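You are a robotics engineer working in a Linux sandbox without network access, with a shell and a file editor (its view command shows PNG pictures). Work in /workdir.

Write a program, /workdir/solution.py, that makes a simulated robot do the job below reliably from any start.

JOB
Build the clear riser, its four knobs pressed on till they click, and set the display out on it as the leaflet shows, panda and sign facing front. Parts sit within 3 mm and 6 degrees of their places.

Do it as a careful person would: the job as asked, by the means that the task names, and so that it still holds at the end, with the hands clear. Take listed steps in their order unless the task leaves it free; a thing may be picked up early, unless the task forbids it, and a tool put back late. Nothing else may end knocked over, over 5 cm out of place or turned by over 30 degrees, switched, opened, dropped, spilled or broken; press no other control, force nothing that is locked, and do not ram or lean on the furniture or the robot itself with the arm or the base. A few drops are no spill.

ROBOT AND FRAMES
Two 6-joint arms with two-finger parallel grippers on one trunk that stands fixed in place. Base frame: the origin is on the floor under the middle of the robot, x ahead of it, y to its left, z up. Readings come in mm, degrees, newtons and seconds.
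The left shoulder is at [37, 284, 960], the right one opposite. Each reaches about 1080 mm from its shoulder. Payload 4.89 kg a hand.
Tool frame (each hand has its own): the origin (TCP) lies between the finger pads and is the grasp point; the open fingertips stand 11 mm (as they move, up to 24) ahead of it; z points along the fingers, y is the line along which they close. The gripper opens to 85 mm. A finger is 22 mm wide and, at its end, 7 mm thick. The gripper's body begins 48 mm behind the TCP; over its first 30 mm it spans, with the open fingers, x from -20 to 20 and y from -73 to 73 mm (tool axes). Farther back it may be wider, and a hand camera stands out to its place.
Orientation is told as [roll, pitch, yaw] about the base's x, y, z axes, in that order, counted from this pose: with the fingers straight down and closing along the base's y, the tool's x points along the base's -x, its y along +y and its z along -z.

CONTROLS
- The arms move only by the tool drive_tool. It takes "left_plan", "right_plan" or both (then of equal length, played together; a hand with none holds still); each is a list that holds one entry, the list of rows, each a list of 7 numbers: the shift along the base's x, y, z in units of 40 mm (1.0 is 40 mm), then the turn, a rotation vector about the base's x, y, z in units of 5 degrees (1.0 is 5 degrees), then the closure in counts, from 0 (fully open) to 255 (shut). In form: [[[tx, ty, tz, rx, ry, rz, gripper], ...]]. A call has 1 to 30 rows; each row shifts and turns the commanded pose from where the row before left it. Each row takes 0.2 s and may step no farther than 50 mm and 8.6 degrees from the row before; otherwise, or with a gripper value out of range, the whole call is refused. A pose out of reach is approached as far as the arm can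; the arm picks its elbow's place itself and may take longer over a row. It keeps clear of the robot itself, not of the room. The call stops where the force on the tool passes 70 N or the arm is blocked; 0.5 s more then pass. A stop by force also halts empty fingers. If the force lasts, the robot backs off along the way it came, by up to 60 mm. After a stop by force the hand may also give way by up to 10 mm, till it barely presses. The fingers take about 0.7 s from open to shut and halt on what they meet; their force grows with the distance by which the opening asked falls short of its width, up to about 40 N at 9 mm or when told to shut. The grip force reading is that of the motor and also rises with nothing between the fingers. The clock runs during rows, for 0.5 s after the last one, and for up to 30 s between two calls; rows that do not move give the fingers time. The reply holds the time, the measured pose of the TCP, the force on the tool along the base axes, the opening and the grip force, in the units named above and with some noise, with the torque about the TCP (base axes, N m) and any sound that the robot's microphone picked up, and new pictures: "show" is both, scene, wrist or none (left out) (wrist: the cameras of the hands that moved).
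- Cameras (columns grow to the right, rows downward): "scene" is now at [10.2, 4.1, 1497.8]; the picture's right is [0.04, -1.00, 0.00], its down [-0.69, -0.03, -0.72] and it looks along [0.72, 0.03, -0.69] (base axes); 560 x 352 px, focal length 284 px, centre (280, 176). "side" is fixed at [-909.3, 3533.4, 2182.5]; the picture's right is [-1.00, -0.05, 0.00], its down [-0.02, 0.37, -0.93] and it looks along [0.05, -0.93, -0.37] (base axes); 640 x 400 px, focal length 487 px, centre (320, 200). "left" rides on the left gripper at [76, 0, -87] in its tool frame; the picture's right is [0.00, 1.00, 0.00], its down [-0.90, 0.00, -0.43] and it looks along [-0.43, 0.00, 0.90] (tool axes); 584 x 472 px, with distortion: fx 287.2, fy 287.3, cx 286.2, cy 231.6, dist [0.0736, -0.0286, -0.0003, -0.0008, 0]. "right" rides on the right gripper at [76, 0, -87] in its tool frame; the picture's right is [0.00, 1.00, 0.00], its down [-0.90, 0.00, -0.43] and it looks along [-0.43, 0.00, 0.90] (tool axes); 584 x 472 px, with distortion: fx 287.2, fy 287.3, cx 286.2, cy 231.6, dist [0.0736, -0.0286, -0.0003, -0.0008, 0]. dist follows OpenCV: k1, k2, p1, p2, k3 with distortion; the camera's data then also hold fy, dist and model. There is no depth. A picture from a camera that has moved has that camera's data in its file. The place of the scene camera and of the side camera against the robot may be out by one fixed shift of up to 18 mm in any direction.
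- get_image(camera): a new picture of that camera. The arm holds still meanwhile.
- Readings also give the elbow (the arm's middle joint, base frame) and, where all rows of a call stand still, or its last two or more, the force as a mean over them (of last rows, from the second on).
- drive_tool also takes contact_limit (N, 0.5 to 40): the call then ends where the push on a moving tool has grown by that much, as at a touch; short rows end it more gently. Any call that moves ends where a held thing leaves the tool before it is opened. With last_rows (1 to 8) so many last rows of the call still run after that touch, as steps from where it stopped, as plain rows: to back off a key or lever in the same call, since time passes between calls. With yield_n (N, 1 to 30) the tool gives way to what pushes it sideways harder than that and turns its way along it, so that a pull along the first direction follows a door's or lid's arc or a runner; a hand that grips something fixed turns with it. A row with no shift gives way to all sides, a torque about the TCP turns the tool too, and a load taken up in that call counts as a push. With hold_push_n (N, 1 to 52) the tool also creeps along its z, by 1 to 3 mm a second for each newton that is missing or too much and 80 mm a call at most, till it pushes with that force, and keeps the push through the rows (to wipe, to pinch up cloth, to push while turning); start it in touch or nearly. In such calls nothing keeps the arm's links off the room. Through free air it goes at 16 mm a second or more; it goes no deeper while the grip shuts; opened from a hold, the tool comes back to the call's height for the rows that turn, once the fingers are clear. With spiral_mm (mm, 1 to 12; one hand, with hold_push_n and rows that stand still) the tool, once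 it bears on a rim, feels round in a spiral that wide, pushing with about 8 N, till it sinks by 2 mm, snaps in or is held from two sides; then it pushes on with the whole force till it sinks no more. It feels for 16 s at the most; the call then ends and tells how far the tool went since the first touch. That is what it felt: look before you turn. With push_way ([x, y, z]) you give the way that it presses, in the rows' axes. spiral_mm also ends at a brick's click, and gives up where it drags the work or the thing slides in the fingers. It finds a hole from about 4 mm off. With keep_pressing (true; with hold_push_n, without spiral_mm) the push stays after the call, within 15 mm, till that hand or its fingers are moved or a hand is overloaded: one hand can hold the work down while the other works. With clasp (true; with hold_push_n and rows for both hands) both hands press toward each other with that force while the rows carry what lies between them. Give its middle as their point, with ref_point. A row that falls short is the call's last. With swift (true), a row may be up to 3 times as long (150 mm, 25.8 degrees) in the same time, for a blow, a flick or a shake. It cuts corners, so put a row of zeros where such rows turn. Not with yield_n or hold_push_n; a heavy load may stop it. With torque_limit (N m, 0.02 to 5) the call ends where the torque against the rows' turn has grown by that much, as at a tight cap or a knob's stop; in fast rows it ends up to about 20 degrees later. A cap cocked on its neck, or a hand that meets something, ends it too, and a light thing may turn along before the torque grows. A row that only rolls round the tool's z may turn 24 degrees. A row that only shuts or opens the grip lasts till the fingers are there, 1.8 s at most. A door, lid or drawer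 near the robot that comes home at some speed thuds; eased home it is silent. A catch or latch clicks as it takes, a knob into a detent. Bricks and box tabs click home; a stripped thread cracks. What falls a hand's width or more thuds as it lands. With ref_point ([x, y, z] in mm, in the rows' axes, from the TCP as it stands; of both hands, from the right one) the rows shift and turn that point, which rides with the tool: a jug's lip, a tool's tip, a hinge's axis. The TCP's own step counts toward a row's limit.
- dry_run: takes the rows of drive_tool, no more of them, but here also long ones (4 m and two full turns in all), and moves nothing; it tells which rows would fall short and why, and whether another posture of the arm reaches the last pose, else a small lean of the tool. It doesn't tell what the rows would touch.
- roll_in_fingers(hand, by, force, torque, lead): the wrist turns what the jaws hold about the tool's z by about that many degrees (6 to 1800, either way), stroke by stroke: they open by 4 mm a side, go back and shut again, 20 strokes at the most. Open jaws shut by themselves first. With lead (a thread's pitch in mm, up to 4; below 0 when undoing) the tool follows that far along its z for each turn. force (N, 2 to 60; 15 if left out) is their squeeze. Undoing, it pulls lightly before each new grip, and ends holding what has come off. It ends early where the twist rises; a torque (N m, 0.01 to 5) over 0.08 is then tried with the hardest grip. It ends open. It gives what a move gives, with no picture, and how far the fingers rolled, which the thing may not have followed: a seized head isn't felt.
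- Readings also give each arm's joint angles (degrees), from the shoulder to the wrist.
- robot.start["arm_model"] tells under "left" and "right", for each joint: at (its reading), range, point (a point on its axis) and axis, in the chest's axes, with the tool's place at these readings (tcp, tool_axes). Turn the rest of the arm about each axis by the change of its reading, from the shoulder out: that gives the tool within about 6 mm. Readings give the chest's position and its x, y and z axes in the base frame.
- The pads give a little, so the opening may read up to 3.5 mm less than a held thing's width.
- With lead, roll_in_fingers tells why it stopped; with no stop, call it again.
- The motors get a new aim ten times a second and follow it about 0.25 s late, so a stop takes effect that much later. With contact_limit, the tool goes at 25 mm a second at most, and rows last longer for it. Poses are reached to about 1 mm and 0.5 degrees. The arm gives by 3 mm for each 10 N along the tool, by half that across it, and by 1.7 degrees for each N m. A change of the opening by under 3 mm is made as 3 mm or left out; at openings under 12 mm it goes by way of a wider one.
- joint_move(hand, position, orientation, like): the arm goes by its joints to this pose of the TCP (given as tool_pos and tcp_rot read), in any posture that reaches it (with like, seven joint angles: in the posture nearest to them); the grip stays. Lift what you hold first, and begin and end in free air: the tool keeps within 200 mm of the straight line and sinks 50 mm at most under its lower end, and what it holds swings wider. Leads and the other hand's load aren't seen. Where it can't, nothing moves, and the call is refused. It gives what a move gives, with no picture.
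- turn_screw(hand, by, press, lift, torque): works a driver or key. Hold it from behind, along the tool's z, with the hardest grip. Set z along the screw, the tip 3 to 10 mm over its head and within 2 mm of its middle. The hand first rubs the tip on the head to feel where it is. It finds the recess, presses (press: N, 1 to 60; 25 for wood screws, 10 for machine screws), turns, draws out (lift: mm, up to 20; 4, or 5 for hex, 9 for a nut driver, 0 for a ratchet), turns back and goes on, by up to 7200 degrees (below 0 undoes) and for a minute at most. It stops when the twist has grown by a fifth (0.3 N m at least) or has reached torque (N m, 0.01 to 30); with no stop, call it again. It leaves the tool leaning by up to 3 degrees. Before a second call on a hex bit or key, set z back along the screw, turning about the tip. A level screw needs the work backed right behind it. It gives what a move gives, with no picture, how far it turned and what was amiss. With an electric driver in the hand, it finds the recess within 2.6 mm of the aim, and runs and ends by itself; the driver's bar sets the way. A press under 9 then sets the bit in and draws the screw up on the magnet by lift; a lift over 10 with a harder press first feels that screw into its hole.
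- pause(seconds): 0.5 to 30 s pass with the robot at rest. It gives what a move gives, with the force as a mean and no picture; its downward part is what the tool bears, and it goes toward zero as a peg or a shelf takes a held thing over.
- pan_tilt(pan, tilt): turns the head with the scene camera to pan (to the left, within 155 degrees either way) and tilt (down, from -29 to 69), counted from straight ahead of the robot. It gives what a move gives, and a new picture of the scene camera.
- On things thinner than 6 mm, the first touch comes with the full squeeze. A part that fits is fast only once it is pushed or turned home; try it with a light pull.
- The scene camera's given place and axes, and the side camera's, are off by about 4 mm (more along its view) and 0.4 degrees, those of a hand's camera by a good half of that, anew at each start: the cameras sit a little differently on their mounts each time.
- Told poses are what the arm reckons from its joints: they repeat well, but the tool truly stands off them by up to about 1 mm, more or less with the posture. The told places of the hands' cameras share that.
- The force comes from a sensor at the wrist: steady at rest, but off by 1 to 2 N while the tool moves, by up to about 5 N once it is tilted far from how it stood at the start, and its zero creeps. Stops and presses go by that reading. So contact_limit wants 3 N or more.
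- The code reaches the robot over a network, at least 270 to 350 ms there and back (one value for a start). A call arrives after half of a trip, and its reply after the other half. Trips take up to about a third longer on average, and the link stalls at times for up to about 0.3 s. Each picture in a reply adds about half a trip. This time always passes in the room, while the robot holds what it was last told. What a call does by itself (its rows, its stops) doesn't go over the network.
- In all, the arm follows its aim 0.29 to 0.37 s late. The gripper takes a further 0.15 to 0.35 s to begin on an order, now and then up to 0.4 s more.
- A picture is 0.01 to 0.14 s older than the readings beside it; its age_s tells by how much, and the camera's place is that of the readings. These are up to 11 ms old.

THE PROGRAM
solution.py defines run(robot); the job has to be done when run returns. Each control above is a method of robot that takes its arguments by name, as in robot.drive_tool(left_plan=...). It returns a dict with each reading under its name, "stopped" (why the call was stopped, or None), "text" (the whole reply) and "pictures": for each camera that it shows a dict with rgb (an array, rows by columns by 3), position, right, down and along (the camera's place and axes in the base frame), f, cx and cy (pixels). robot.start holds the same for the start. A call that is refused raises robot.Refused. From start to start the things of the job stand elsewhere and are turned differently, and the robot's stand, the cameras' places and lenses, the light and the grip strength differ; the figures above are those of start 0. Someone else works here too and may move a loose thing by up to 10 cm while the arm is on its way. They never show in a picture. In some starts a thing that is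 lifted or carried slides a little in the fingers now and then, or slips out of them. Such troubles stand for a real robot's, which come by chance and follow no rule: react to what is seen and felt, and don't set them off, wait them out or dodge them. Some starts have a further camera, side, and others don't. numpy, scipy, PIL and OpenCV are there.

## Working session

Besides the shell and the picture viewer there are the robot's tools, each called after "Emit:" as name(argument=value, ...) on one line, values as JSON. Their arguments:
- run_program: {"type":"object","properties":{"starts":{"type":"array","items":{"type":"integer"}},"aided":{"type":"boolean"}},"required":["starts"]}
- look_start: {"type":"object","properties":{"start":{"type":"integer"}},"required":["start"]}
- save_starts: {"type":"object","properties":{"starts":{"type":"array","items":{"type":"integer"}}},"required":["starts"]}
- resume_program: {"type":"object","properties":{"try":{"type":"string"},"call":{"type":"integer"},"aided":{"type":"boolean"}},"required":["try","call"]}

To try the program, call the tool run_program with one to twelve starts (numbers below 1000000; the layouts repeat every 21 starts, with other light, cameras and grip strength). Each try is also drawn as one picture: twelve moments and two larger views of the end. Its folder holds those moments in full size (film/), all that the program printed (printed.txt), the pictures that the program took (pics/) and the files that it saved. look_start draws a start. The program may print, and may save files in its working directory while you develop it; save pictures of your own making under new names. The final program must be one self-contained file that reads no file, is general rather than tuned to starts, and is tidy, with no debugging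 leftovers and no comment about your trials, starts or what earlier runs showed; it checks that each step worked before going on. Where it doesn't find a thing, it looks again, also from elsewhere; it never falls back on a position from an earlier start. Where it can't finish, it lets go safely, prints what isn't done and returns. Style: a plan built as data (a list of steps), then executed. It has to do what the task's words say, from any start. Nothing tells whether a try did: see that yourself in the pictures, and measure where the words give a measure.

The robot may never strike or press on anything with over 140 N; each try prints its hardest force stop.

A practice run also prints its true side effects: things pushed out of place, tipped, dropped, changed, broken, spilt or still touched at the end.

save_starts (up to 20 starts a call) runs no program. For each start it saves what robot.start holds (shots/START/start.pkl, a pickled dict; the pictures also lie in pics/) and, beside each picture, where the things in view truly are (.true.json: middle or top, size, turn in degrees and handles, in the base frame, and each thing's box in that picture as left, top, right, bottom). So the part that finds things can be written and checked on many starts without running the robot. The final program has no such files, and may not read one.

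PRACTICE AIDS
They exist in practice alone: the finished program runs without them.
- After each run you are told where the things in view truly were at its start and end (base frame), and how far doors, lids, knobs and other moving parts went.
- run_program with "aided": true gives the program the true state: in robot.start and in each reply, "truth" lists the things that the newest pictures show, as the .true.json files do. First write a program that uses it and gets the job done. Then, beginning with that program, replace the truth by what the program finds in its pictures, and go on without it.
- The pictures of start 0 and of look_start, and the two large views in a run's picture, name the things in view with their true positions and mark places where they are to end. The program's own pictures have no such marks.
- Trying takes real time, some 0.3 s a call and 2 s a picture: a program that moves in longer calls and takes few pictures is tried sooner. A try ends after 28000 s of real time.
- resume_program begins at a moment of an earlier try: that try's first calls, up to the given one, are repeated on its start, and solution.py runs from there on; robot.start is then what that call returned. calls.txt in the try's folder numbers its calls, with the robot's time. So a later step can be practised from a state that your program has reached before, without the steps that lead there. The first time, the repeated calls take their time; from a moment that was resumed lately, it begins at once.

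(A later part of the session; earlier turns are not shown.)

```bash
cd /workdir && cat src/g_job.py
```

```text
# ------------------------------------------------------------------------------------- the job

OVERVIEW = {1: [(620, 480, 0), (830, 420, -8), (700, 150, -3)],
            -1: [(720, -450, -3), (830, -200, -8), (620, -80, 0)]}
# Where along the deck the camera looks, from how far, and the tool's yaw and pitch.
CALIBRATION = [(110, 260, -70, 0), (110, 185, -40, 8), (-80, 185, -40, -8), (-80, 260, 20, 0),
               (-80, 185, 70, 8), (110, 185, 70, -8), (110, 260, 130, 0), (20, 200, 140, -12)]
HIGH = TABLE + 170                              # the fingers pass over any loose thing from here
TINS = [f"{colour} tin" for colour in SOCKETS]
PEGS = ["post", *TINS]                          # these can stick in their holes
# The directions from which a hand may reach in under the deck, and from how far.
SLANTS, REACH_IN = (about(Z, np.arange(60, 301, 15)) @ about(Y, 55))[:, :3, 2], 120
# Aims at a hole and then, in two rings, around it.
FEELERS = [radius * about(Z, angle)[:3, 0] for radius, count in ((0, 1), (1.4, 6), (2.7, 12))
           for angle in np.arange(count) * 360 / count]


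class Job:
    """The robot's skills, and what it knows."""

    def __init__(self, robot):
        self.hands = {1: Hand(robot, "left", 1), -1: Hand(robot, "right", -1)}
        self.scene, self.first_views = Scene(), []
        self.placed, self.clicked = {}, set()

    # ---- moving about

    def travel(self, hand, goal, gap=25):
        """Bring the hand, with what it holds, over the goal and clear of everything."""
        hand.back_out()
        body = np.vstack([gripper_skin(round(opening)) for opening in (hand.opening, hand.asked)])
        if hand.held:
            load = thing_skin(hand.held.shape)
            body = np.vstack([body, np.c_[apply(inverse(hand.grasp), load[:, :3]), load[:, 3]]])
        carried = self.scene.riders(hand.held) if hand.held else []
        relief = Relief([thing for thing in self.scene.things if thing not in carried])
        path = relief.route(hand.side, hand.tool, goal, body, gap)
        hand.go(path[:2] + path[3::2] + path[-1:], 20 if hand.held else 49)

    def park(self, hand):
        rest = tool_pose((630, 520 * hand.side, 1060), (0, 0, 0))
        if length(place_of(hand.tool) - place_of(rest)) > 10:
            self.travel(hand, rest)

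    def use(self, side):
        """The hand of this side, once the other one is out of its way."""
        self.park(self.hands[-side])
        return self.hands[side]

    def view_from(self, hand, pose):
        self.travel(hand, pose)
        return hand.look()

    def overview(self, side):
        hand = self.use(side)
        return [self.view_from(hand, tool_pose((x, y, 1080), (0, pitch, 0)))
                for x, y, pitch in OVERVIEW[side]]

    def look_around(self, point, distance, pitch, yaws):
        """Views of a point from several sides."""
        busy = [side for side, hand in self.hands.items() if hand.held]
        hand = self.use(busy[0] if busy else 1 if point[1] > 0 else -1)
        if not busy:
            hand.asked = OPEN
        return [self.view_from(hand, vantage(point, distance, (0, pitch, yaw))) for yaw in yaws]

    # ---- finding things

    def survey(self):
        views = self.first_views = []
        for side, hand in self.hands.items():
            views += self.overview(side)
            hand.lens.grey = balance(views[-3:])
        self.scene.sides = ConvexHull(table_outline(views)).equations
        self.scene.things = [Thing(kind, frame(), lost=True) for kind in INVENTORY]
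        for thing in self.scene.things:
            thing.lost = not self.scene.discover(thing, views)

    def list_parts(self):
        """Add the posts, which stand in their rack, and the sign, which stands in its holder."""
        rack, holder = self.scene.one("rack"), self.scene.one("sign in holder")
        front = 0 if holder.pose[0, 1] > 0 else 180
        self.scene.things += [Thing("sign", holder.pose @ level(0, 0, 6, front), holder, 12)]
        self.scene.things += [Thing("post", rack.pose @ level(x, y, 5), rack, 13)
                              for x, y in RACK_HOLES]

    def lookouts(self, last):
        """Ever more views in which to search, each with how far from the last place to do so."""
        if self.scene.inland(last) > -50:
            yield self.look_around(last, 330, -5, (-60, 0, 60)), 220
        yield self.overview(1) + self.overview(-1), np.inf
        for y, x in product((-420, -140, 140, 420), (700, 950)):
            yield self.look_around(np.array([x, y, TABLE]), 330, -10, (-100, 100)), np.inf
        while not any(hand.held for hand in self.hands.values()) and self.tow(last):
            yield self.look_around(last, 330, -5, (-60, 0, 60)), 220

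    def search(self, thing):
        """Look for a lost thing: on the seats that it may still be on, around where it was,
        and then all over the table."""
        before, last, mistaken = thing.pose, thing.centre * (1, 1, 0) + TABLE * Z, []
        for hand in self.hands.values():
            if hand.tool[2, 3] < HIGH:
                self.travel(hand, raised(hand.tool, HIGH - hand.tool[2, 3]))
        for seat in thing.seats:
            near = length(place_of(seat.pose)[:2] - last[:2]) < 100
            if near and (seat.rim or thing.kind not in PORTABLE or thing.kind in FLOORS):
                seat.receive(thing)
                if self.inspect(thing):
                    return
        for views, within in self.lookouts(last):
            for _ in range(3):
                if not self.scene.discover(thing, views, thing.shape.rests, last, within, mistaken):
                    break
                mistaken.append(thing.centre)
                if self.examine(thing):
                    thing.turn_toward(before)
                    return
        raise Failure(f"the {thing.kind} is nowhere to be seen")

    def inspect(self, thing):
        """Whether close views show the thing on its seat, or aslant in the mouth of it."""
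        views = self.look_around(thing.centre, 190 + thing.shape.radius / 2, -15, (-50, 50))
        if thing.on:
            self.see(thing.on, *views)
        if not self.sits(thing, views) and thing.kind in PEGS:
            thing.lost = not self.scene.stuck(thing, views)
        return not thing.lost

    def examine(self, thing):
        """Whether close views from all round show the thing; they tell how it rests."""
        thing.lost = False
        stance = (170, 0) if thing.kind == "post" else (min(130 + 2 * thing.shape.radius, 330), -18)
        views = self.look_around(thing.centre, *stance, (-120, -40, 40, 120))
        built = self.scene.one("deck").on is thing      # then too little of its colour shows
        thing.lost = not (self.scene.confirm if built else self.scene.identify)(thing, views)
        return not thing.lost

    def sits(self, thing, views):
        """Whether the views show the thing on the seat that it was given."""
        seat = thing.pose
        thing.lost = not self.scene.confirm(thing, views)
        if thing.rim and thing.kind != "deck":
            thing.pose = seat
        return not thing.lost

    def see(self, thing, *views):
        """Update the pose of a thing that should be in the views."""
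        if not self.scene.confirm(thing, views):
            thing.lose()
            raise Setback(f"the {thing.kind} is not where it was")

    def glance(self, hand, thing):
        """Update the pose of what is under the hand, from higher up if too little of it shows."""
        here, view = hand.tool, hand.look()
        if not [self.scene.confirm(body, [view]) for body in thing.stack][-1]:
            view = self.view_from(hand, raised(here, 110))
            self.see(thing.stack[-1], view)
            self.travel(hand, here, 16)
        return view

    def look_about(self, point):
        """Check that the things on the table around a point still stand where they did."""
        views = self.look_around(point, 330, -5, (-60, 0, 60))
        for thing in self.scene.without():
            near = not (thing.on or thing.measured) and length(thing.centre - point) < 170
            if near and not self.scene.confirm(thing, views):
                thing.lose()

    def look_at_ends(self, thing, hand):
        ends = apply(thing.pose, [(-110, 20, 20), (110, 20, 20)])
        return [self.view_from(hand, vantage(end, 270, (0, -5, 0))) for end in ends]

    def measure(self, side=1):
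        """Fix the pose of the plinth, along with all that is set in it."""
        plinth = self.scene.one("plinth")
        views = self.look_at_ends(self.scene.one("deck") if self.scene.one("deck").on else plinth,
                                  self.use(side))
        self.see(plinth, *views)
        plinth.measured = True
        return views

    def calibrate(self, side):
        deck, hand = self.scene.one("deck"), self.use(side)
        middle = deck.centre * (1, 1, 0) + TABLE * Z
        poses = [vantage(middle + side * along * Y, far, (0, pitch, -side * yaw))
                 for along, far, yaw, pitch in CALIBRATION]
        views = [self.view_from(hand, pose) for pose in poses]
        self.scene.sharpen(deck, views, (12, 8, 5))
        if calibrate(deck, views, self.scene.without(deck)) < 1000:
            hand.lens.error = np.zeros(7)
            deck.lose()
            raise Setback("the pictures of the deck disagree")

    def review(self):
        """Go over the first pictures again, now that the cameras are known better."""
        for view in self.first_views:
            view.correct()
        for thing in self.scene.without(self.scene.one("deck")):
            if thing.on is None:
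                self.scene.confirm(thing, self.first_views)

    # ---- taking, carrying and setting down

    def plan(self, thing, goal, start=None, up=Z):
        """The best move of a thing to the goal, from where it is or from another pose."""
        others = self.scene.without(*self.scene.riders(thing))
        if start is not None:
            thing = Thing(thing.kind, start)
        hollow = thing.kind == "plinth"     # the fingers reach into its sockets
        before = Relief(others + self.scene.riders(thing)[hollow:], up)
        return choose_move(thing, goal, before, Relief(others), handles(thing.kind, thing.rest))

    def take(self, thing, move):
        hand = self.use(move.side)
        hand.asked, planned = move.opening, thing.pose
        seen, aslant = thing.stack[-1], move.up[2] < 1
        outside = frame(REACH_IN * aslant * move.up)
        self.travel(hand, outside @ planned @ move.grasp)
        if seen.kind != "post" and not aslant:      # else it hardly shows from here
            self.glance(hand, thing)
        if not close(thing.pose, planned, 12):
            if thing.loose:                 # it may also have been tipped over
                self.examine(thing)
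            raise Setback(f"the {thing.kind} has moved")
        grip = thing.pose @ move.grasp
        thing.misses += 1
        if hand.lower(outside @ grip, limit=6) > 2.5 or aslant and hand.reach_in(grip) > 4:
            self.look_about(thing.centre)
            thing.lose()
            raise Setback(f"the fingers met something above the {thing.kind}")
        hand.move_fingers(move.handle.width - move.handle.squeeze)
        if abs(hand.opening - move.handle.width) > min(move.handle.squeeze - 1.3, 3.5):
            hand.move_fingers(move.opening)
            self.travel(hand, hand.tool)
            thing.lose()
            raise Setback(f"the fingers did not close on the {thing.kind} as they should")
        miss = inverse(grip) @ hand.tool
        hand.grasp = move.grasp @ frame(place_of(miss) * (1, 0, 1))
        hand.held, hand.handle, hand.tries = thing, move.handle, 0
        if seen.kind == "sign in holder":
            seen.kind = "holder"
        thing.seats = [thing.seat]
        thing.attach(None)
        thing.rim, thing.measured, thing.misses = 0, False, 0
        return hand

    def release(self, hand):
        hand.held, width = None, hand.opening
        hand.move_fingers(width + hand.handle.gap)
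        if hand.opening < width + 2.5:
            hand.move_fingers(width + hand.handle.gap + 4)
        self.travel(hand, hand.tool)

    def insert(self, hand, goal, rim):
        """Lower the held thing into its hole or onto its peg, feeling round for it if need be."""
        def height():
            return hand.tool[2, 3] - (goal @ hand.grasp)[2, 3]

        def sink(offset):
            hand.lower(frame(offset) @ goal @ hand.grasp, rim + 8)
            if height() > 3 and hand.press(8) < 5 and height() > 1:     # it is on its way in
                hand.lower(raised(hand.tool, -height()), rim)
            return height() < 3

        if sink(FEELERS[0]):
            return
        # It has missed, or it has slid down in the fingers: a touch beside the seat tells which.
        beside, width = frame(6 * hand.tool[:3, 1] + rim * Z) @ goal, hand.opening
        for _ in range(2):
            hand.rise(rim + 6)
            if hand.opening < width - 5:    # a post has sunk in, leaving them only its thin end
                return
            above, slid = height() - rim, max(hand.lower(beside @ hand.grasp, 45), 0)
            if slid < above - 2:            # else it has slid on and was not lifted clear
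                break
        hand.grasp = raised(hand.grasp, slid)
        for offset in FEELERS:
            hand.rise(max(rim - height(), 0) + 5)
            if sink(offset):
                return
        raise Setback(f"the {hand.held.kind} does not go down into its place")

    def set_down(self, hand, seat):
        """Bring the held thing to the seat, let go of it there and look at it."""
        thing = self.use(hand.side).held
        if seat.rim or not close(thing.pose, seat.pose, 8):     # else it is only slid into place
            self.travel(hand, seat.pose @ hand.grasp, np.clip(hand.slack() + 5, 18, 52))
            if thing.kind == "deck":
                best_fit(thing, raised(thing.pose, [0, -6, -12, -18]), [hand.look()], [])
                hand.grasp = inverse(thing.pose) @ hand.tool
            elif seat.base:
                self.glance(hand, seat.base)
        hand.clicked = False
        if seat.rim:
            self.insert(hand, seat.pose, seat.rim)
        else:
            hand.lower(raised(seat.pose @ hand.grasp, hand.handle.hover), 10)
        if hand.clicked:
            self.clicked.add(thing)
        seat.receive(thing)
        self.release(hand)
        if not self.check(hand, thing):
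            raise Setback(f"the {thing.kind} is not where it was put")

    def check(self, hand, thing):
        """Whether a thing that the hand has just let go of is where it should be."""
        if thing.on is None:
            return self.examine(thing)
        if thing.kind == "deck":
            seat, views = thing.seat, self.look_at_ends(thing, hand)
            thing.lost = not best_fit(thing, raised(thing.pose, [0, 6, 12]), views, [])
< truncated lines 313-339 >
...       self.deliver(hand)

    def transfer(self, thing, seat):
        """Move the thing to the seat if that can be done at once, else to a spot on the way.
        A thing that has fallen over is first stood up, if it can stand."""
        fallen = thing.rest != "upright" and thing.shape.rests[0] == "upright"
        if thing.kind == "sign" and thing.pose[2, 1] > 0.5:     # face down, it goes in backwards
            seat = Seat(seat.base, seat.place @ about(Z, 180), seat.rim)
        move = None if fallen else self.plan(thing, seat.pose)
        if move and thing.kind == "deck":
            self.measure(move.side)
        if move:
            self.carry(thing, move, seat)
        elif not (self.relay(thing, None if fallen else seat.pose) or self.fish(thing)):
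            self.clear_around(thing)

    def relay(self, thing, goal=None, reserved=(), up=Z):
        """Carry the thing to a free spot on the table, if there is one from which it can get to
        the goal or, without one, onto its feet. Tells whether there was."""
        near = thing.centre if goal is None else place_of(goal)
        spots = list(islice(self.scene.free_spots(thing, near, reserved), 10))
        rests = [rest for rest in thing.shape.rests if rest in ("upright", *LYING)]
        for rest, spot, yaw in product(rests[:1] if thing.rest == "upright" else rests,
                                       spots, (-90, 0, 90, 180)):
            seat = Seat(None, level(*spot, yaw) @ thing.shape.resting(rest))
            move = self.plan(thing, seat.pose, up=up)
            goals = level(*spot, [-90, 0, 90, 180]) if goal is None else [goal]
            if move and any(self.plan(thing, onward, seat.pose) for onward in goals):
                self.carry(thing, move, seat)
                return True
        return False

    # ---- making room

    def clear(self, blockers, room):
        """Carry one of the blockers out of the room that a thing needs; tells whether it could."""
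        return any(self.relay(blocker, reserved=room) for blocker in blockers)

    def fish(self, thing):
        """If the thing has got under the deck, do the next thing toward fetching it out: reach
        in for it aslant, or take out what stands before it. Tells whether anything was done."""
        plinth = self.scene.one("deck").on
        if plinth is None or thing.on is not plinth:
            return False
        costs = [grasp_cost(thing, Relief(self.scene.without(thing), up)) for up in SLANTS]
        if np.isfinite(min(costs)) and self.relay(thing, up=SLANTS[np.argmin(costs)]):
            return True
        gaps = {other: length(other.centre - thing.centre) for other in self.scene.without(thing)
                if other.on is plinth and other.kind in ("sign", *TINS)}
        near = [other for other in sorted(gaps, key=gaps.get) if gaps[other] < 120]
        return self.clear(near, [Thing("plinth", plinth.pose @ level(0, -150, 0))])

    def clear_around(self, thing):
        """Make room for the fingers: move the nearest loose thing, the riser, or this thing."""
        gaps = {other: length(other.centre - thing.centre) - other.shape.radius - thing.shape.radius
                for other in self.scene.without(thing) if other.loose}
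        near = [other for other in sorted(gaps, key=gaps.get) if gaps[other] < 45]
        shifts = np.linspace(-1, 1, 7) * (thing.shape.radius + 30)
        around = level(*grid(shifts, shifts, 0)) @ thing.pose
        if self.clear(near, [Thing(thing.kind, pose) for pose in around]):
            return
        if thing.on is None and self.tow(thing.centre):
            return
        way = self.scene.way_out(thing)
        if way is None:
            raise Failure(f"there is no way to get at the {thing.kind}")
        self.draw(thing, 18 * way)
        self.examine(thing)

    def tow(self, point):
        """If the point is close behind the riser, do the next thing toward sliding that forward:
        take out a tin from beside its handle, or slide it. Tells whether anything was done."""
        plinth = self.scene.one("plinth")
        aside, behind, _ = apply(inverse(plinth.pose), [point])[0]
        spare = self.scene.inland(place_of(plinth.pose) * X) - 120
        if not (self.scene.one("deck").on and spare > 30 and abs(aside) < 290 and 0 < behind < 250):
            return False
        goals = plinth.pose @ level(0, [-spare], 0)
        tins = [tin for tin in map(self.scene.one, ("orange tin", "blue tin")) if tin.on is plinth]
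        if tins:
            return self.clear(tins, [Thing("plinth", goals[0])])
        self.slide(plinth, goals, np.zeros(1))
        self.measure()
        return True

    def draw(self, thing, shift):
        hand = self.touch(thing)
        hand.drag(shift)
        thing.pose = frame(shift) @ thing.pose
        self.travel(hand, hand.tool)

    def touch(self, thing):
        """Set the shut fingertips of a hand on top of the thing."""
        relief = Relief(self.scene.without(thing))
        move = choose_move(thing, thing.pose, relief, relief, [top_of(thing.kind, thing.rest)])
        if move is None:
            raise Failure(f"there is no way to reach the {thing.kind}")
        hand = self.use(move.side)
        hand.asked, hand.clicked = 0, False
        self.travel(hand, thing.pose @ move.grasp)
        if thing.rim:
            self.glance(hand, thing.on)
        if abs(hand.lower(raised(thing.pose @ move.grasp, -8), 16) - 8) > (4 if thing.rim else 7.5):
            thing.lose()
            raise Setback(f"the fingertips do not bear on the {thing.kind}")
        return hand

    def slide(self, thing, goals, costs):
        """Drag the thing over the table to the cheapest goal, or clear one thing from its way."""
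        share = np.linspace(0, 1, 25)
        index, bulge_x, bulge_y = grid(range(len(goals)), (0, -40, 40), (0, -50, 50, -100, 100))
        places = np.linspace(place_of(thing.pose), place_of(goals[index]), 25, axis=1)
        places += np.c_[bulge_x, bulge_y, 0 * index][:, None] * np.sin(np.pi * share)[:, None]
        yaws = yaw_of(thing.pose) + np.outer(wrap(yaw_of(goals[index]) - yaw_of(thing.pose)), share)
        paths = frame(places) @ about(Z, yaws)
        others, blocked = self.scene.in_the_way(thing, paths[:, 2:], 7)
        movable = np.array([other.loose for other in others])
        cost = costs[index] + np.hypot(bulge_x, bulge_y) / 60 + blocked @ np.where(movable, 3, 100)
        cost += 0.7 * self.scene.in_the_way(thing, paths[:, -1:], 25)[1].sum(1)
        best = cost.argmin()
        path, blockers = paths[best], list(compress(others, blocked[best] & movable))
        if blocked[best].any():
            room = [Thing(thing.kind, pose) for pose in path[::3]]
            if (blocked[best] & ~movable).any() or not self.clear(blockers, room):
                raise Failure(f"there is no room to slide the {thing.kind}")
            return
        move = self.plan(thing, path[-1])
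        if move is None:
            raise Failure(f"there is no way to take the {thing.kind}")
        hand = self.take(thing, move)
        thing.seats = []
        drift = place_of(thing.pose) - place_of(path[0])
        hand.go(frame(np.outer(1 - share, drift))[1:] @ path[1:] @ hand.grasp, 12)
        self.release(hand)
        thing.pose = level(*thing.pose[:2, 3], TABLE, yaw_of(thing.pose))
        self.see(thing, self.view_from(hand, raised(hand.tool, 70)))

    # ---- the steps; those that return False have done a part of their work and are called again

    def park_deck(self):
        deck = self.scene.one("deck")
        yaw = -90 if deck.pose[0, 1] > 0 else 90
        spare = self.scene.inland(place_of(deck.pose) * X) - (30 if yaw < 0 else 42)
        if abs(spare) < 6 and abs(yaw_of(deck.pose) - yaw) < 2.5:
            return True
        sideways = np.arange(-60, 61, 20)
        self.slide(deck, level(deck.pose[0, 3] - spare, deck.pose[1, 3] + sideways, TABLE, yaw),
                   abs(sideways) / 40)
        return False

    def draw_plinth(self):
        plinth, deck = self.scene.one("plinth"), self.scene.one("deck")
        x = deck.pose[0, 3] + (182 if deck.pose[0, 1] > 0 else 165)
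        ys = np.arange(-60, 141, 10)
        self.slide(plinth, level(x, ys, TABLE, -90), ((ys - 55) / 55) ** 2)
        return bool(abs(plinth.pose[0, 3] - x) < 10 and abs(yaw_of(plinth.pose) + 90) < 5)

    def look_ahead(self, steps):
        """Bring forward any part that those set up before it would keep the hands from."""
        standing = [self.scene.one(kind) for kind in ("plinth", "rack", "leaflet")]
        now = Relief(standing)
        for kind, base, place, _ in (step.details for step in steps):
            then = Relief(standing)
            for thing in self.scene.all(kind):
                if thing.loose and grasp_cost(thing, then) > grasp_cost(thing, now) + 12:
                    if not self.relay(thing, reserved=[thing, *standing]):
                        self.clear_around(thing)
                    return False
            under = next(thing for thing in standing if thing.kind == base)
            standing.append(Thing(kind, under.pose @ level(*place)))
        return True

    def put(self, kind, base, place, rim):
        seat = Seat(self.scene.one(base), level(*place), rim)
        taken = [thing for key, thing in self.placed.items() if key != (kind, place)]
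        thing = min((thing for thing in self.scene.all(kind) if thing not in taken),
                    key=lambda thing: length(thing.centre - place_of(seat.pose)))
        if seat.holds(thing):
            self.placed[kind, place], thing.measured = thing, True
            return True
        miss = place_of(seat.pose) - place_of(thing.pose)
        if thing.on is seat.base and thing.rest == "upright" and kind == "truffle":
            thing.misses += 1           # the dish leaves no room to take hold of it again
            self.draw(thing, miss)
            self.inspect(thing)
        else:
            self.transfer(thing, seat)
        return False

    def press_knob(self, kind, base, place, rim):
        if not self.put(kind, base, place, rim):
            return False
        knob = self.placed[kind, place]
        if knob in self.clicked:
            return True
        hand = self.touch(knob)
        for force in (20, 35, 50):
            reached = hand.press(force, 2)
            if hand.clicked:
                break
        self.travel(hand, hand.tool)
        if not hand.clicked and reached < 46:
            raise Setback("the knob has not clicked")
        return True

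    def check_posts(self, steps):
        """Look at the posts again, for a jolt may unseat one, and put right any that need it."""
        if not all(self.inspect(post) for post in self.scene.all("post")):
            raise Setback("a post has left its hole")
        return all(step.action(self, *step.details) for step in steps)

    def look_over(self, steps):
        """Look at everything on the deck again, and go through these steps once more."""
        views = self.measure(1 if self.hands[1].tool[1, 3] < 400 else -1)
        for thing in self.scene.riders(self.scene.one("deck"))[1:]:
            self.see(thing, *views)
        return all(step.action(self, *step.details) for step in steps)

    def finish(self):
        for hand in self.hands.values():
            self.park(hand)

    # ---- keeping at it

    def recover(self):
        """Find again what is lost, and set down what is still held."""
        for thing in self.scene.things:
            if thing.lost:
                self.search(thing)
        for hand in self.hands.values():
            if hand.held:
                self.deliver(hand)

    def attempt(self, step):
        for _ in range(30):
            try:
                self.recover()
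                if step.action(self, *step.details) is not False:
                    return
            except Setback as setback:
                print(f"{step.title}: {setback}; trying again")
        raise Failure("too many attempts")

    def give_up(self):
        """Put back what is held and move the hands clear."""
        for hand in self.hands.values():
            hand.tries = max(hand.tries, 2)
            while hand.held and hand.tries < 8:
                with suppress(Setback, Failure):
                    self.deliver(hand)
        with suppress(Setback, Failure):
            self.finish()


@dataclass(frozen=True)
class Step:
    title: str
    action: object
    details: tuple = ()


def put(title, kind, base, at, height, rim=0):
    return Step(title, Job.put, (kind, base, (*at, height), rim))


POST_FOOT = 7
LOOSE_KNOB = POST_FOOT + SHOULDER + DECK_TOP + 1.4
POSTS = [put(f"stand post {n} in the plinth", "post", "plinth", at, POST_FOOT, rim=13)
         for n, at in enumerate(POST_HOLES, 1)]
FRONT_ROW = [
    put("stand the sign in its slot", "sign", "plinth", SLOT, PLINTH_TOP, rim=12),
    *[put(f"set the {colour} tin in its socket", f"{colour} tin", "plinth", at, 6, rim=14)
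      for colour, at in SOCKETS.items()],
]
DECK = put("lay the deck on the posts", "deck", "plinth", (0, 35.5), POST_FOOT + SHOULDER, rim=15)
KNOBS = [put(f"set knob {n} on its post", "knob", "plinth", at, LOOSE_KNOB, rim=8.5)
         for n, at in enumerate(POST_HOLES, 1)]
DISPLAY = [
    *[put(f"set the {kind} on its mark", kind, "deck", MARKS[kind], DECK_TOP)
      for kind in ("green tub", "red tub", "dish", "panda")],
    *[put(f"lay truffle {n} in the dish", "truffle", "dish", (0, y), DISH_FLOOR)
      for n, y in enumerate((0, 29, -29), 1)],
]
PLAN = [
    Step("find the parts", Job.survey),
    Step("count the posts and the sign", Job.list_parts),
    Step("calibrate the right camera", Job.calibrate, (-1,)),
    Step("calibrate the left camera", Job.calibrate, (1,)),
    Step("place the parts more exactly", Job.review),
    Step("slide the deck to the table's edge", Job.park_deck),
    Step("draw the plinth within reach", Job.draw_plinth),
    Step("bring forward what the riser would shut off", Job.look_ahead,
         (POSTS + FRONT_ROW + [DECK] + KNOBS + DISPLAY,)),
    Step("measure the plinth", Job.measure),
    *POSTS,
    *FRONT_ROW,
    Step("check that the posts stand straight", Job.check_posts, (POSTS,)),
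    DECK,
    *KNOBS,
    *[Step(f"press knob {n} till it clicks", Job.press_knob, step.details)
      for n, step in enumerate(KNOBS, 1)],
    Step("measure the riser", Job.measure),
    *DISPLAY,
    Step("look the display over", Job.look_over, (FRONT_ROW + DISPLAY,)),
    Step("move the hands clear", Job.finish),
]


def run(robot):
    job = Job(robot)
    for index, step in enumerate(PLAN):
        try:
            job.attempt(step)
        except Failure as failure:
            job.give_up()
            print(f"Stopped: {failure}. Not done:", "; ".join(step.title for step in PLAN[index:]))
            return
    print("The riser is built and the display is set out.")
```

```bash
cd /workdir && cat src/d_space.py && cat x21.py && cat rs.py && cat build.sh
```

```text
# ------------------------------------------------------------------------ reach and free space

DOWN = frame(rotation=np.diag([-1.0, 1, -1]))


def tool_pose(position, angles):
    return frame(position, Rotation.from_euler("xyz", angles, degrees=True).as_matrix()) @ DOWN


def posture(side, tools):
    """For poses of the left (1) or right (-1) tool: the reach that the arm has to spare,
    the roll of its last joint, and the level direction in which it points."""
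    mirror = np.array([1, side, 1])
    x, z = tools[..., :3, 0] * mirror, tools[..., :3, 2] * mirror
    wrist = place_of(tools) * mirror - 242 * z - (60, 420, 960)
    pan = np.arctan2(wrist[..., 1], wrist[..., 0]) + np.arcsin(134 / length(wrist[..., :2]))
    ahead = np.stack([np.cos(pan), np.sin(pan), 0 * pan], -1)
    link = np.cross(z, np.cross(Z, ahead))
    link /= length(link)[..., None]
    spare = 817 - np.sqrt(length(wrist - 100 * link) ** 2 - 134 ** 2)
    roll = np.degrees(np.arctan2(-(x * np.cross(link, z)).sum(-1), -(x * link).sum(-1)))
    return spare, roll, ahead * mirror


def within_reach(side, tools):
    """The poses, drawn toward the shoulder where the arm would not get there."""
    for _ in range(2):
        spare, _, ahead = posture(side, tools)
        tools = frame(ahead * np.minimum(spare - 4, 0)[..., None]) @ tools
    return tools


def blend(side, start, goal):
    """Closely spaced tool poses from start to goal that turn the way the wrist can."""
    ends = []
    for pose in (start, goal):
        angles = Rotation.from_matrix((pose @ DOWN)[:3, :3]).as_euler("xyz", degrees=True)
        ahead = posture(side, pose)[2]
        pan = np.degrees(np.arctan2(ahead[1], ahead[0]))
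        ends.append(np.r_[place_of(pose), angles[:2], pan + wrap(angles[2] - pan)])
    change = ends[1] - ends[0]
    rows = int(np.ceil(max(length(change[:3]) / 24, length(change[3:]) / 7, 1)))
    values = np.linspace(*ends, 4 * rows + 1)
    return tool_pose(values[:, :3], values[:, 3:])


def skin(parts, spacing, margin=0):
    """Points all over the parts; a fourth column holds the margin to be kept around each."""
    dense = np.vstack([part.points for part in parts] + [part.surface(3000)[0] for part in parts])
    points = dense[np.unique((dense / spacing).round(), axis=0, return_index=True)[1]]
    return np.c_[points, np.full(len(points), margin)]


@cache
def gripper_skin(opening):
    fingers = finger_parts(opening)
    corners = np.vstack([part.points * (across, 1, 1) for part in fingers[:4] for across in (0, 1)])
    return np.vstack([np.pad(corners, ((0, 0), (0, 1))), skin(fingers[:4], 6),
                      skin(fingers[4:] + [PALM], 13, 2), skin(WRIST, 22, 6),
                      skin([FOREARM], 45, 12)])


@cache
def thing_skin(shape):
    return skin(shape.parts, np.clip(shape.radius / 5, 6, 16))


class Relief:
    """The height of the things over each millimetre of the table, widened by even margins.
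    Seen along an `up` that slants, it leaves room under what overhangs."""
    CORNER, SIZE, UNIT = np.array([450, -800]), np.array([850, 1700]), 0.01

    def __init__(self, things, up=Z):
        self.up, slope = up, Z - up / up[2]
        self.shear = frame(-TABLE * slope, np.eye(3) + np.outer(slope, Z))
        self.heights = np.zeros((15, *self.SIZE), np.uint16)
        for part in [part.moved(self.shear @ thing.pose) for thing in things
                     for part in thing.shape.parts if part.role not in ("print", "line")]:
            corners = self.cells(part.points)
            low, high = corners.min(0), corners.max(0) + 1
            inside = np.zeros(high - low, np.uint8)
            cv2.fillConvexPoly(inside, cv2.convexHull(corners - low)[..., ::-1].copy(), 1)
            cells = np.argwhere(inside) + low
            roofs = part.planes[part.planes[:, 2] > 0.1]
            top = (-((cells + self.CORNER) @ roofs[:, :2].T + roofs[:, 3]) / roofs[:, 2]).min(-1)
            top = (top.clip(max=part.points[:, 2].max()) - TABLE).clip(0, 600) / self.UNIT
            where = (0, *cells.T)
            self.heights[where] = np.maximum(self.heights[where], top.round())
        cross = cv2.getStructuringElement(cv2.MORPH_CROSS, (3, 3))
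        for narrow, wide in zip(self.heights, self.heights[1:]):
            wide[:] = cv2.dilate(cv2.dilate(narrow, cross), square(3))

    def cells(self, points):
        return np.clip(points[..., :2] - self.CORNER + 0.5, 0, self.SIZE - 1).astype(np.int32)

    def room(self, points, floor=TABLE):
        """How far the points are, seen from above, from anything that is higher than the floor."""
        free = np.uint8(TABLE + self.UNIT * self.heights[0] <= floor)
        x, y = np.moveaxis(self.cells(points), -1, 0)
        return cv2.distanceTransform(free, cv2.DIST_L2, 3)[x, y]

    def overlap(self, poses, body, margin):
        """How far a body in each of these poses would have to rise to clear everything."""
        widths, rises = (body[:, 3].astype(int) + margin) // 2, []
        for batch in np.array_split(poses, len(poses) // 100 + 1):
            world = apply(self.shear @ batch, body[:, :3])
            x, y = np.moveaxis(self.cells(world), -1, 0)
            rises.append((TABLE + self.UNIT * self.heights[widths, x, y] - world[..., 2]).max(-1))
        return np.concatenate(rises)

    def crowding(self, poses, body):
        """A cost for the poses that grows as the room around the body shrinks."""
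        cost, free = np.full(len(poses), np.inf), np.arange(len(poses))
        for margin, price in ((0, 9), (2, 2), (4, 0.7), (6, 0.25), (10, 0)):
            free = free[self.overlap(poses[free], body, margin) < -0.4]
            cost[free] = price
        return cost

    def route(self, side, start, goal, body, gap):
        """Poses that lead straight up from start and then, `gap` above all things, over goal."""
        poses = blend(side, start, goal)
        poses[:, 2, 3] = min(start[2, 3], goal[2, 3])
        for _ in range(2):
            rise = self.overlap(poses, body, 14) + gap
            rise[-1] = max(rise[-1], goal[2, 3] - poses[-1, 2, 3])
            rise[0] = max(rise[0], start[2, 3] - poses[0, 2, 3])
            apart = abs(np.subtract.outer(*[np.arange(len(poses))] * 2))
            heights = (poses[:, 2, 3] + rise.clip(min=0) - 8 * (apart - 4).clip(min=0)).max(1)
            poses[:, 2, 3] = heights
            poses = within_reach(side, poses)
        return [poses[0], *poses[::4]]


# -------------------------------------------------------------------------------------- grasps

@dataclass(frozen=True)
class Handle:
    """Two opposite faces of a thing that the fingers can pinch."""
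    width: float
    depths: tuple           # heights for the fingers' lowest corner, the best first
    azimuths: tuple = (0,)  # at 0 the fingers close along the thing's y
    at: tuple = (0, 0)
    shifts: tuple = (0,)    # along the faces
    squeeze: float = 12     # by how much the opening asked falls short of the width
    gap: float = 7          # by how much the fingers open to let go
    lean: float = 55        # the most that the tool may lean along the faces
    hover: float = 0        # how far over its seat the thing is let go, where the fingers lack room
    cost: float = 0
    rest: str = "upright"   # how the thing rests in the frame that all this is given in


HANDLES = {
    "plinth": [Handle(36.5, (8.5,), (90, 270), (-20, -60), lean=15),
               Handle(36.5, (8.5,), (90, 270), (-90, -60), lean=15, cost=1),
               Handle(15, (21.5,), (0, 180), SLOT, (0, -25, 25), cost=8)],
    "deck": [Handle(4, (DECK_TOP + 1.2,), (0, 180), (0, 55.5), lean=25)],
    "post": [Handle(15, (50, 60, 70))],
    "sign": [Handle(4, (18, 30), (0, 180))],
    "knob": [Handle(19.8, (2, 4), squeeze=3)],
    "dish": [Handle(55.6, (1.5, 5), (90,), shifts=(0, -15, 15), squeeze=4),
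             Handle(3, (DISH_FLOOR + 2,), (90, 270), (26, 0), (0, -15, 15), gap=5, cost=6),
             Handle(3, (DISH_FLOOR + 2,), (0, 180), (0, 49.3), gap=5, cost=9)],
    "panda": [Handle(49, (10.5,), (30, 210), (2, -3.4), lean=30),       # across a leg and its back
              Handle(49, (10.5,), (150, 330), (-2, -3.4), lean=30),
              Handle(43, (23, 34), (90, 270))],
    "truffle": [Handle(21.4, (3,), squeeze=2.5),
                Handle(21.4, (3,), squeeze=2.5, hover=7.5, cost=2)],
    **{f"{colour} tin": [Handle(36.4, (17, 26, 36))] for colour in SOCKETS},
    **{f"{colour} tub": [Handle(46, (44, 48, 60), (0,), shifts=(0, -16, 16), squeeze=6),
                         Handle(57.6, (44, 48, 60), (90,), shifts=(0, -11, 11), squeeze=6)]
       for colour in ("green", "red")},
}


@cache
def handles(kind, rest):
    """The usual handles of an upright thing; else those across its middle, as it lies."""
    if rest == "upright":
        return HANDLES[kind]
    body = apply(SHAPES[kind].resting(rest), skin(SHAPES[kind].parts, 0.3)[:, :3])
    height = body[:, 2].max()
    depths = (0.5 if height < 10 else 1.2, *[depth for depth in (8, 20) if depth < height / 2 - 4])
    found = []
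    for azimuths, (along, across) in {(0, 180): body.T[:2], (90, 270): body.T[1::-1]}.items():
        width, slack = np.ptp(across[abs(along) < 11]), max(np.ptp(along) / 2 - 40, 2)
        if width < OPEN - 4:
            found.append(Handle(width, depths, azimuths, shifts=(0, -slack, slack), rest=rest,
                                squeeze=HANDLES[kind][0].squeeze + 1))
    return found


@cache
def top_of(kind, rest):
    """Where the shut fingertips can bear on the middle of a thing."""
    body = apply(SHAPES[kind].resting(rest), skin(SHAPES[kind].parts, 1)[:, :3])
    height = body[length(body[:, :2]) < 8, 2].max()
    azimuths = (0,) if rest == "upright" else tuple(range(0, 360, 45))
    return Handle(0, (height,), azimuths, shifts=(0, 5), rest=rest)


@cache
def grasps(shape, handle):
    """Tool poses in the thing's frame, one row for each turn after which the thing looks the
    same again, and a cost for each column."""
    leans = np.arange(-handle.lean, handle.lean + 1, 5)
    azimuth, depth, shift, lean, centred = grid(handle.azimuths, handle.depths, handle.shifts,
                                                leans, (0, 1))
    corner = -11 * np.clip(lean / 35, -1, 1) * (1 - centred)
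    height = depth + (11 - abs(corner)) * abs(np.sin(np.radians(lean)))
    poses = (inverse(shape.resting(handle.rest)) @ level(*handle.at, height, azimuth)
             @ level(shift, 0, 0) @ about(Y, lean) @ DOWN
             @ level(-corner, 0, -fingertip(handle.width)))
    rank = (depth[:, None] == handle.depths).argmax(1)
    cost = handle.cost + 1.5 * rank + 2 * (shift != 0) + 3 * centred
    keep = (centred == 0) | (abs(lean) >= 35) & (handle.width > 0)
    knuckles = skin(finger_parts(handle.width - 3)[4:] + [PALM], 5)[:, :3]
    keep[keep] = [not any(solid.contains(apply(pose, knuckles)).any() for solid in shape.solids)
                  for pose in poses[keep]]
    return about(Z, np.arange(0, 360, shape.repeat))[:, None] @ poses[keep], cost[keep]


def effort(side, tools, relief, opening):
    """A cost for working at each of the tool poses, infinite where the arm cannot."""
    spare, roll, _ = posture(side, raised(tools, 20))
    lean = tilt_of(tools @ DOWN)
    cost = (lean / 22) ** 2 + (roll / 125) ** 4 + ((25 - spare).clip(min=0) / 10) ** 2
    cost += 1.5 * (-tools[..., 2, 0]).clip(min=0) + 30 * tools[..., 2, 1] ** 2
    possible = (spare > 3) & (abs(roll) < 169) & (lean < 58) & (abs(tools[..., 2, 1]) < 0.3)
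    cost[possible] += relief.crowding(tools[possible], gripper_skin(round(opening)))
    return np.where(possible, cost, np.inf), roll


@dataclass
class Move:
    """A way to take a thing and to bring it to a goal."""
    cost: float
    side: int
    handle: Handle
    opening: float
    grasp: np.ndarray       # the tool's pose in the thing's frame
    spin: np.ndarray        # which of the goal's equal turns the thing ends in
    up: np.ndarray          # the direction from which the hand comes in


def choose_move(thing, goal, before, after, choices):
    """The cheapest move, given the relief when it is taken and when it is let go; or None.
    For a thing that the fingers keep missing, the choice is varied."""
    moves = []
    for side, handle in product((1, -1), choices):
        poses, cost = grasps(thing.shape, handle)
        cost = cost + np.random.default_rng(thing.misses).random(len(cost)) * (thing.misses > 1) * 4
        leave, last_roll = effort(side, raised(goal, handle.hover) @ poses, after,
                                  min(handle.width + handle.gap, OPEN))
        if np.isinf(leave).all():
            continue
        useful = np.isfinite(leave).any(0)
        poses, cost, leave, last_roll = (a[..., useful, :, :] if a.ndim > 2 else a[..., useful]
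                                         for a in (poses, cost, leave, last_roll))
        for gap, price in ((15, 0), (handle.gap, 3)):
            opening = min(handle.width + gap, OPEN)
            take, first_roll = effort(side, thing.pose @ poses, before, opening)
            total = take[:, None] + leave + abs(first_roll[:, None] - last_roll) / 150 + cost
            first, last, column = np.unravel_index(total.argmin(), total.shape)
            moves.append(Move(total.min() + price, side, handle, opening, poses[first, column],
                              poses[last, column] @ inverse(poses[first, column]), before.up))
            if total.min() < 6:
                break
    return min((move for move in moves if np.isfinite(move.cost)), key=lambda move: move.cost,
               default=None)


def grasp_cost(thing, relief):
    """How awkward it is to take the thing where it is; infinite if it cannot be taken."""
    move = choose_move(thing, thing.pose, relief, relief, handles(thing.kind, thing.rest))
    return move.cost if move else np.inf

def _extra(job, robot):
    _S['budget'] = 1500
    job.measure()
    sc = job.scene; pl = sc.one('plinth'); K = sorted(sc.all('knob'), key=lambda k: k.centre[1])
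    T = min(sc.all('truffle'), key=lambda t: length(t.centre - pl.centre))
    moved = []
    for t, at in ((K[0], (-80, 5)), (K[1], (166, 35)), (T, (45, 0))):
        seat = Seat(pl, level(*at, PLINTH_TOP))
        def act(job):
            if t.on is pl: return True
            job.transfer(t, seat); return False
        job.attempt(Step('hide ' + t.kind, act)); moved.append(t)
    job.attempt(DECK)
    for t, off in zip(moved, ((-60, 40), (30, -70), (-80, -30))):
        t.attach(None); t.pose = level(*(t.centre[:2] + off), TABLE); t.lost, t.seats = True, []
    _ST['step'] = KNOBS[0].title
"""rs.py RUN PICTURE [extra ...]: dev build that restores the job's state of that picture; prints the call to resume at"""
import sys,glob,pickle,base64,os,re
run,n=sys.argv[1],int(sys.argv[2]); f=glob.glob(f'/workdir/runs/{run}/p{n:03d}_*.pkl')[0]
d=pickle.load(open(f,'rb'))
st={k:d.get(k) for k in ('things','sides','held','grasp','step','placed','handle','asked','lenses','clicked')}; st['hand']=f[-5]
os.system('./build.sh dev')
open('solution.py','a').write('''
import base64 as _b64
_ST = _pk.loads(_b64.b64decode(%r))
def _restore(robot):
    robot.start = robot.pause(seconds=0.5); job = Job(robot); _S['job'] = job; job.scene.sides = _ST['sides']
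    T = job.scene.things = [Thing(k, p, lost=l) for k, p, o, r, l, pl in _ST['things']]
    at = lambda i: None if i is None else T[i]
    for t, e in zip(T, _ST['things']):
        t.attach(at(e[2]))
        if e[5]: t.rim, t.measured, t.seats = *e[5][:2], [Seat(at(b), p, r) for b, p, r in e[5][2]]
        elif t.on: t.rim = {'post': 13, 'sign': 12, 'deck': 15, 'knob': 8.5}.get(t.kind, 14 * ('tin' in t.kind))
    for h in job.hands.values():
        h.lens.error, h.lens.grey = _ST['lenses'][h.name[0]]; h.asked = h.opening
        if h.name[0] == _ST['hand'] and _ST['held'] is not None:
            h.held, h.grasp, h.asked, h.handle = T[_ST['held']], _ST['grasp'], _ST['asked'], Handle(**_ST['handle'])
    job.placed = {k: T[i] for k, i in (_ST['placed'] or {}).items()}; job.clicked = {T[i] for i in _ST['clicked'] or []}
    return job
def _extra(job, robot): pass
def _run(robot):
    job = _restore(robot)
    if _extra(job, robot): return
    for step in PLAN[[s.title for s in PLAN].index(_ST['step']):]:
        try: job.attempt(step)
        except Failure as f: job.give_up(); print('Stopped', f); return
    print('done')
'''%base64.b64encode(pickle.dumps(st)).decode()+''.join(open(a+'.py').read() for a in sys.argv[3:]))
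print('resume at call',d['call'],d['step'])
#!/bin/bash
# build.sh [dev]: join src/*.py into solution.py
cd /workdir
python - "$@" <<'PY'
import glob,sys
s='\n'.join(open(f).read() for f in sorted(glob.glob('src/[a-z]_*.py')))
for a in sys.argv[1:]: s+=open(a+'.py').read()
open('solution.py','w').write(s); compile(s,'solution.py','exec'); print(s.count('\n'),'lines')
PY
```

```bash
cd /workdir && grep -n -i -A12 "def truffle\|\"truffle\"" src/b_shapes.py | head -60 && cat under2.py && cat src/e_hands.py && sed -n 305,345p src/g_job.py
```

```text
232:    "truffle": Shape([lathe("foil", [(10.6, 0), (10.8, 7), (10.6, 11), (9.3, 14.5), (6.3, 17.3),
233-                                     (2.5, 19.5)]), drum("foil", 10.6, -0.1, 0.1, role="print")],
234-                     15, ("upright", "lying 0", "on its head")),
235-    **{f"{colour} tin": tin_shape(colour) for colour in SOCKETS},
236-    **{f"{colour} tub": tub_shape(colour) for colour in ("green", "red")},
237-}
238-PORTABLE = set(SHAPES) - {"plinth", "deck", "leaflet", "rack", "holder"}
239-SIGN_IN_HOLDER = frame((0, 0, 6))
240-SHAPES["sign in holder"] = Shape(
241-    [SHAPES["sign"].parts[0].moved(SIGN_IN_HOLDER), *SHAPES["holder"].parts], repeat=180)
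242-
243-
244-class Thing:
import sys; args=sys.argv[1:]
from cl import *
F={}
for f in sorted(glob.glob('runs/055_start175/p*_take_*.pkl')): F.setdefault(pickle.load(open(f,'rb'))['step'],f)
kind,rest=args[:2]
sc,L,d=state(F['set knob 1 on its post' if kind=='knob' else 'lay truffle 1 in the dish'])
t=sc.all(kind)[0]; pl=sc.one('plinth'); front=[o for o in sc.things if o.kind in('sign',*TINS)]
az=np.arange(60,301,15); t0=time.time()
xs=[-181,-165,-145,-120,-90,50,150,181]; ys=[85,35,20,5,-10,-28]
rng=np.random.default_rng(1); yaw={(x,y):rng.uniform(0,360) for x in xs for y in ys}; best={}
for tag,skip in (('',[]),('t',front)):
  for a,up in [(0,Z)]+list(zip(az,SLANTS))[::2]:
    R=Relief(sc.without(t,*skip),up)
    for (x,y),w in yaw.items():
        if tag and best.get((x,y),(0,'t'))[1][0]!='t': continue
        if a and ((a<135 and x>-100) or (a>225 and x<100)): continue
        t.on=pl; t.local=level(x,y,PLINTH_TOP,w)@t.shape.resting(rest); c=grasp_cost(t,R)
        if c<best.get((x,y),(np.inf,))[0]: best[x,y]=(c,'%s%d:%.0f'%(tag,a,c))
print('   ',*['%9d'%x for x in xs],'%.0fs'%(time.time()-t0))
for y in ys: print('%3d'%y,*['%9s'%best.get((x,y),(0,'.'))[1] for x in xs])

# --------------------------------------------------------------------------------------- hands

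class Hand:
    """One arm with its gripper and its camera."""

    def __init__(self, robot, name, side):
        self.robot, self.name, self.side = robot, name, side
        self.lens, self.asked, self.clicked, self.knocks = Lens(), OPEN, False, 0
        self.held, self.grasp, self.handle, self.tries = None, None, None, 0
        self.entry = None           # the pose from which it has reached in under something
        self.note(robot.start)

    def note(self, reply):
        self.tool = tool_pose(reply[f"{self.name}_tool_pos"], reply[f"{self.name}_tcp_rot"])
        self.opening = reply[f"{self.name}_grip_width"]
        self.force = np.array(reply[f"{self.name}_contact_force"])
        self.clicked |= "snap" in reply["text"] or "click" in reply["text"]
        if self.held:
            self.held.pose = self.tool @ inverse(self.grasp)

    def play(self, rows, **options):
        """Play rows of six numbers; returns why the robot stopped short, or None."""
        counts = int(np.clip(round((OPEN - self.asked) / 0.335), 0, 255))
        for first in range(0, len(rows), 30):
            plan = [[[*map(float, row), counts] for row in rows[first:first + 30]]]
            reply = self.robot.drive_tool(**{f"{self.name}_plan": plan}, **options)
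            self.note(reply)
            empty = self.opening < self.asked + 1.3 or "left the tool" in (reply["stopped"] or "")
            if self.held and empty:
                thing, self.held = self.held, None
                thing.lost = True
                raise Setback(f"the {thing.kind} slipped out of the fingers")
            if reply["stopped"]:
                return reply["stopped"]
        return None

    def rows(self, poses, strides):
        """The rows that lead through the poses, each leg in strides of at most so many mm."""
        rows, last = [], self.tool
        for pose, stride in zip(poses, np.broadcast_to(strides, len(poses))):
            shift = place_of(pose) - place_of(last)
            turn = Rotation.from_matrix(pose[:3, :3] @ last[:3, :3].T).as_rotvec(degrees=True)
            count = int(np.ceil(max(length(shift) / stride, length(turn) / min(8, stride), 1)))
            rows += [np.r_[shift / 40, turn / 5] / count] * count
            last = pose
        return rows

    def go(self, poses, stride=30):
        """Move through free air."""
        stopped = self.play(self.rows(poses, stride) + [np.zeros(6)])
        self.knocks += bool(stopped)
        if stopped and self.knocks > 2:
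            raise Failure(f"the {self.name} arm keeps running into things")
        if stopped or length(place_of(self.tool) - place_of(poses[-1])) > 12:
            raise Setback(f"the {self.name} arm did not get through ({stopped or 'it fell short'})")

    def lower(self, goal, gently=0, limit=4):
        """Go down to the goal, the last `gently` mm slowly, or till the tool meets something.
        Returns how far above the goal it then stands."""
        height = self.tool[2, 3] - goal[2, 3]
        self.go([within_reach(self.side, raised(goal, height))])
        beyond = 2 if self.held and not self.handle.hover else 0
        legs = [raised(goal, min(height, gently)), raised(goal, -beyond)]
        self.play(self.rows(legs, (5, 1.5)), contact_limit=limit)
        return self.tool[2, 3] - goal[2, 3]

    def reach_in(self, goal):
        """Go aslant to the goal, or till the tool meets something; returns how far short it is."""
        self.entry = self.tool
        self.play(self.rows([goal], 4), contact_limit=6)
        return length(place_of(self.tool) - place_of(goal))

    def back_out(self):
        if self.entry is not None:
            self.go([self.entry], 8)
        self.entry = None

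    def slack(self):
        """How far the held thing could slide down before it left the fingers."""
        tips = apply(self.tool, [fingertip(self.opening) * Z])
        return apply(self.held.pose, self.held.shape.points)[:, 2].max() - tips[0, 2]

    def rise(self, height):
        self.go([raised(self.tool, height)])

    def press(self, force, seconds=1.0):
        """Push straight down with this force, then ease off. Returns the force that was reached."""
        self.play([np.zeros(6)] * round(seconds / 0.2), hold_push_n=force, push_way=[0, 0, -1])
        reached = self.force[2]
        for _ in range(3):
            if self.force[2] > 5:
                self.rise(0.25 * (self.force[2] - 2))
        return reached

    def drag(self, shift):
        """Draw what is under the fingertips along with a light press; it lags a little."""
        rows = self.rows([frame(shift * (1 + 0.7 / length(shift))) @ self.tool], 1.5)
        self.play(rows + [np.zeros(6)] * 2, hold_push_n=5, push_way=[0, 0, -1])

    def move_fingers(self, opening):
        self.asked = float(np.clip(opening, 0, OPEN))
        self.play([np.zeros(6)] * 4)

    def look(self):
        picture = self.robot.get_image(camera=self.name)["pictures"][self.name]
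        return View(picture, self.lens, self.tool, self.opening)


def vantage(point, distance, angles):
    """The tool pose at these angles from which the hand's camera looks at the point."""
    return tool_pose(point, angles) @ frame(np.array([0.43, 0, -0.9]) * distance - (76, 0, -87))

    def check(self, hand, thing):
        """Whether a thing that the hand has just let go of is where it should be."""
        if thing.on is None:
            return self.examine(thing)
        if thing.kind == "deck":
            seat, views = thing.seat, self.look_at_ends(thing, hand)
            thing.lost = not best_fit(thing, raised(thing.pose, [0, 6, 12]), views, [])
            if seat.holds(thing):
                seat.receive(thing)
        elif thing.kind == "sign":
            view = self.view_from(hand, vantage(thing.centre, 190, (0, -20, 0)))
            if self.sits(thing, [view]):
                read_sign(thing, view)
        else:
            self.sits(thing, [self.glance(hand, thing.on)])
        return not thing.lost

    def deliver(self, hand):
        """Set the held thing down: on its goal or, after two tries, back where it came from;
        failing that too, on whatever is under it."""
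        thing, choice = hand.held, hand.tries // 2
        hand.tries += 1
        if choice < len(thing.seats):
            self.set_down(hand, thing.seats[choice])
            return
        height = apply(thing.pose, thing.shape.points)[:, 2].min() - TABLE
        hand.lower(raised(hand.tool, -height))
        self.release(hand)
        thing.lost = True

    def carry(self, thing, move, seat):
        hand = self.take(thing, move)
        thing.seats.insert(0, Seat(seat.base, seat.place @ move.spin, seat.rim))
        self.deliver(hand)

    def transfer(self, thing, seat):
        """Move the thing to the seat if that can be done at once, else to a spot on the way.
        A thing that has fallen over is first stood up, if it can stand."""
        fallen = thing.rest != "upright" and thing.shape.rests[0] == "upright"
        if thing.kind == "sign" and thing.pose[2, 1] > 0.5:     # face down, it goes in backwards
```

```bash
cd /workdir && cat cl.py | head -40 && grep -n '"knob"' -A3 src/b_shapes.py && ./build.sh dev && time python under2.py truffle upright; cp solution_054.py solution.py
```

```text
"""views from a clean run's pics, with the state of a logged run of the same start"""
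from tv import *
import json
CAM=frame((76,0,-87),np.array([[0,1,0],[-.903,0,-.4295],[-.4295,0,.903]]).T)
def cview(run,n,lenses,opening=85.3):
    f=glob.glob('runs/%s/pics/%03d_*.png'%(run,n))[0]; p=json.load(open(f[:-3]+'json')); p['rgb']=cv2.imread(f)[...,::-1].copy()
    v=View(p,lenses[f.split('_')[-1][0]],None,opening); v.tool=v.told@inverse(CAM); v.n=n; return v
def state(f):
    d=pickle.load(open(glob.glob(f)[0],'rb')); sc=Scene(); sc.sides=d['sides']
    sc.things=[Thing(k,p) for k,p,*_ in d['things']]
    for t,(k,p,on,rest,lost,(rim,meas,seats)) in zip(sc.things,d['things']):
        if on is not None: t.attach(sc.things[on])
        t.rim,t.measured,t.lost=rim,meas,lost
    return sc,{h:Lens(*v) for h,v in d['lenses'].items()},d
227:    "knob": Shape([lathe("brass", [(10, 0), (9.9, 13.5), (9, 16.3), (5.5, 18)]),
228-                   drum("black", 4, -0.1, 0.1, role="print")],
229-                  15, ("upright", "lying 0", "upside down")),
230-    "dish": dish_shape(),
2334 lines
         -181      -165      -145      -120       -90        50       150       181 36s
 85      60:7         .         .         .         .         .         .     270:5
 35      60:9     90:16         .         .         .         .    270:37     240:7
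 20     60:11   t180:19         .         .   t150:16   t150:16   t210:16     210:9
  5      60:9    150:22    120:15   t210:14   t150:12   t150:12    240:14     270:8
-10     120:6    120:11     60:24    t180:9    t150:9    t150:9    300:17     240:6
-28      90:4    120:13    t120:8    t120:5    t150:4    t150:6    t150:8     270:5
real	0m36.303s
user	0m38.646s
sys	0m0.668s
```

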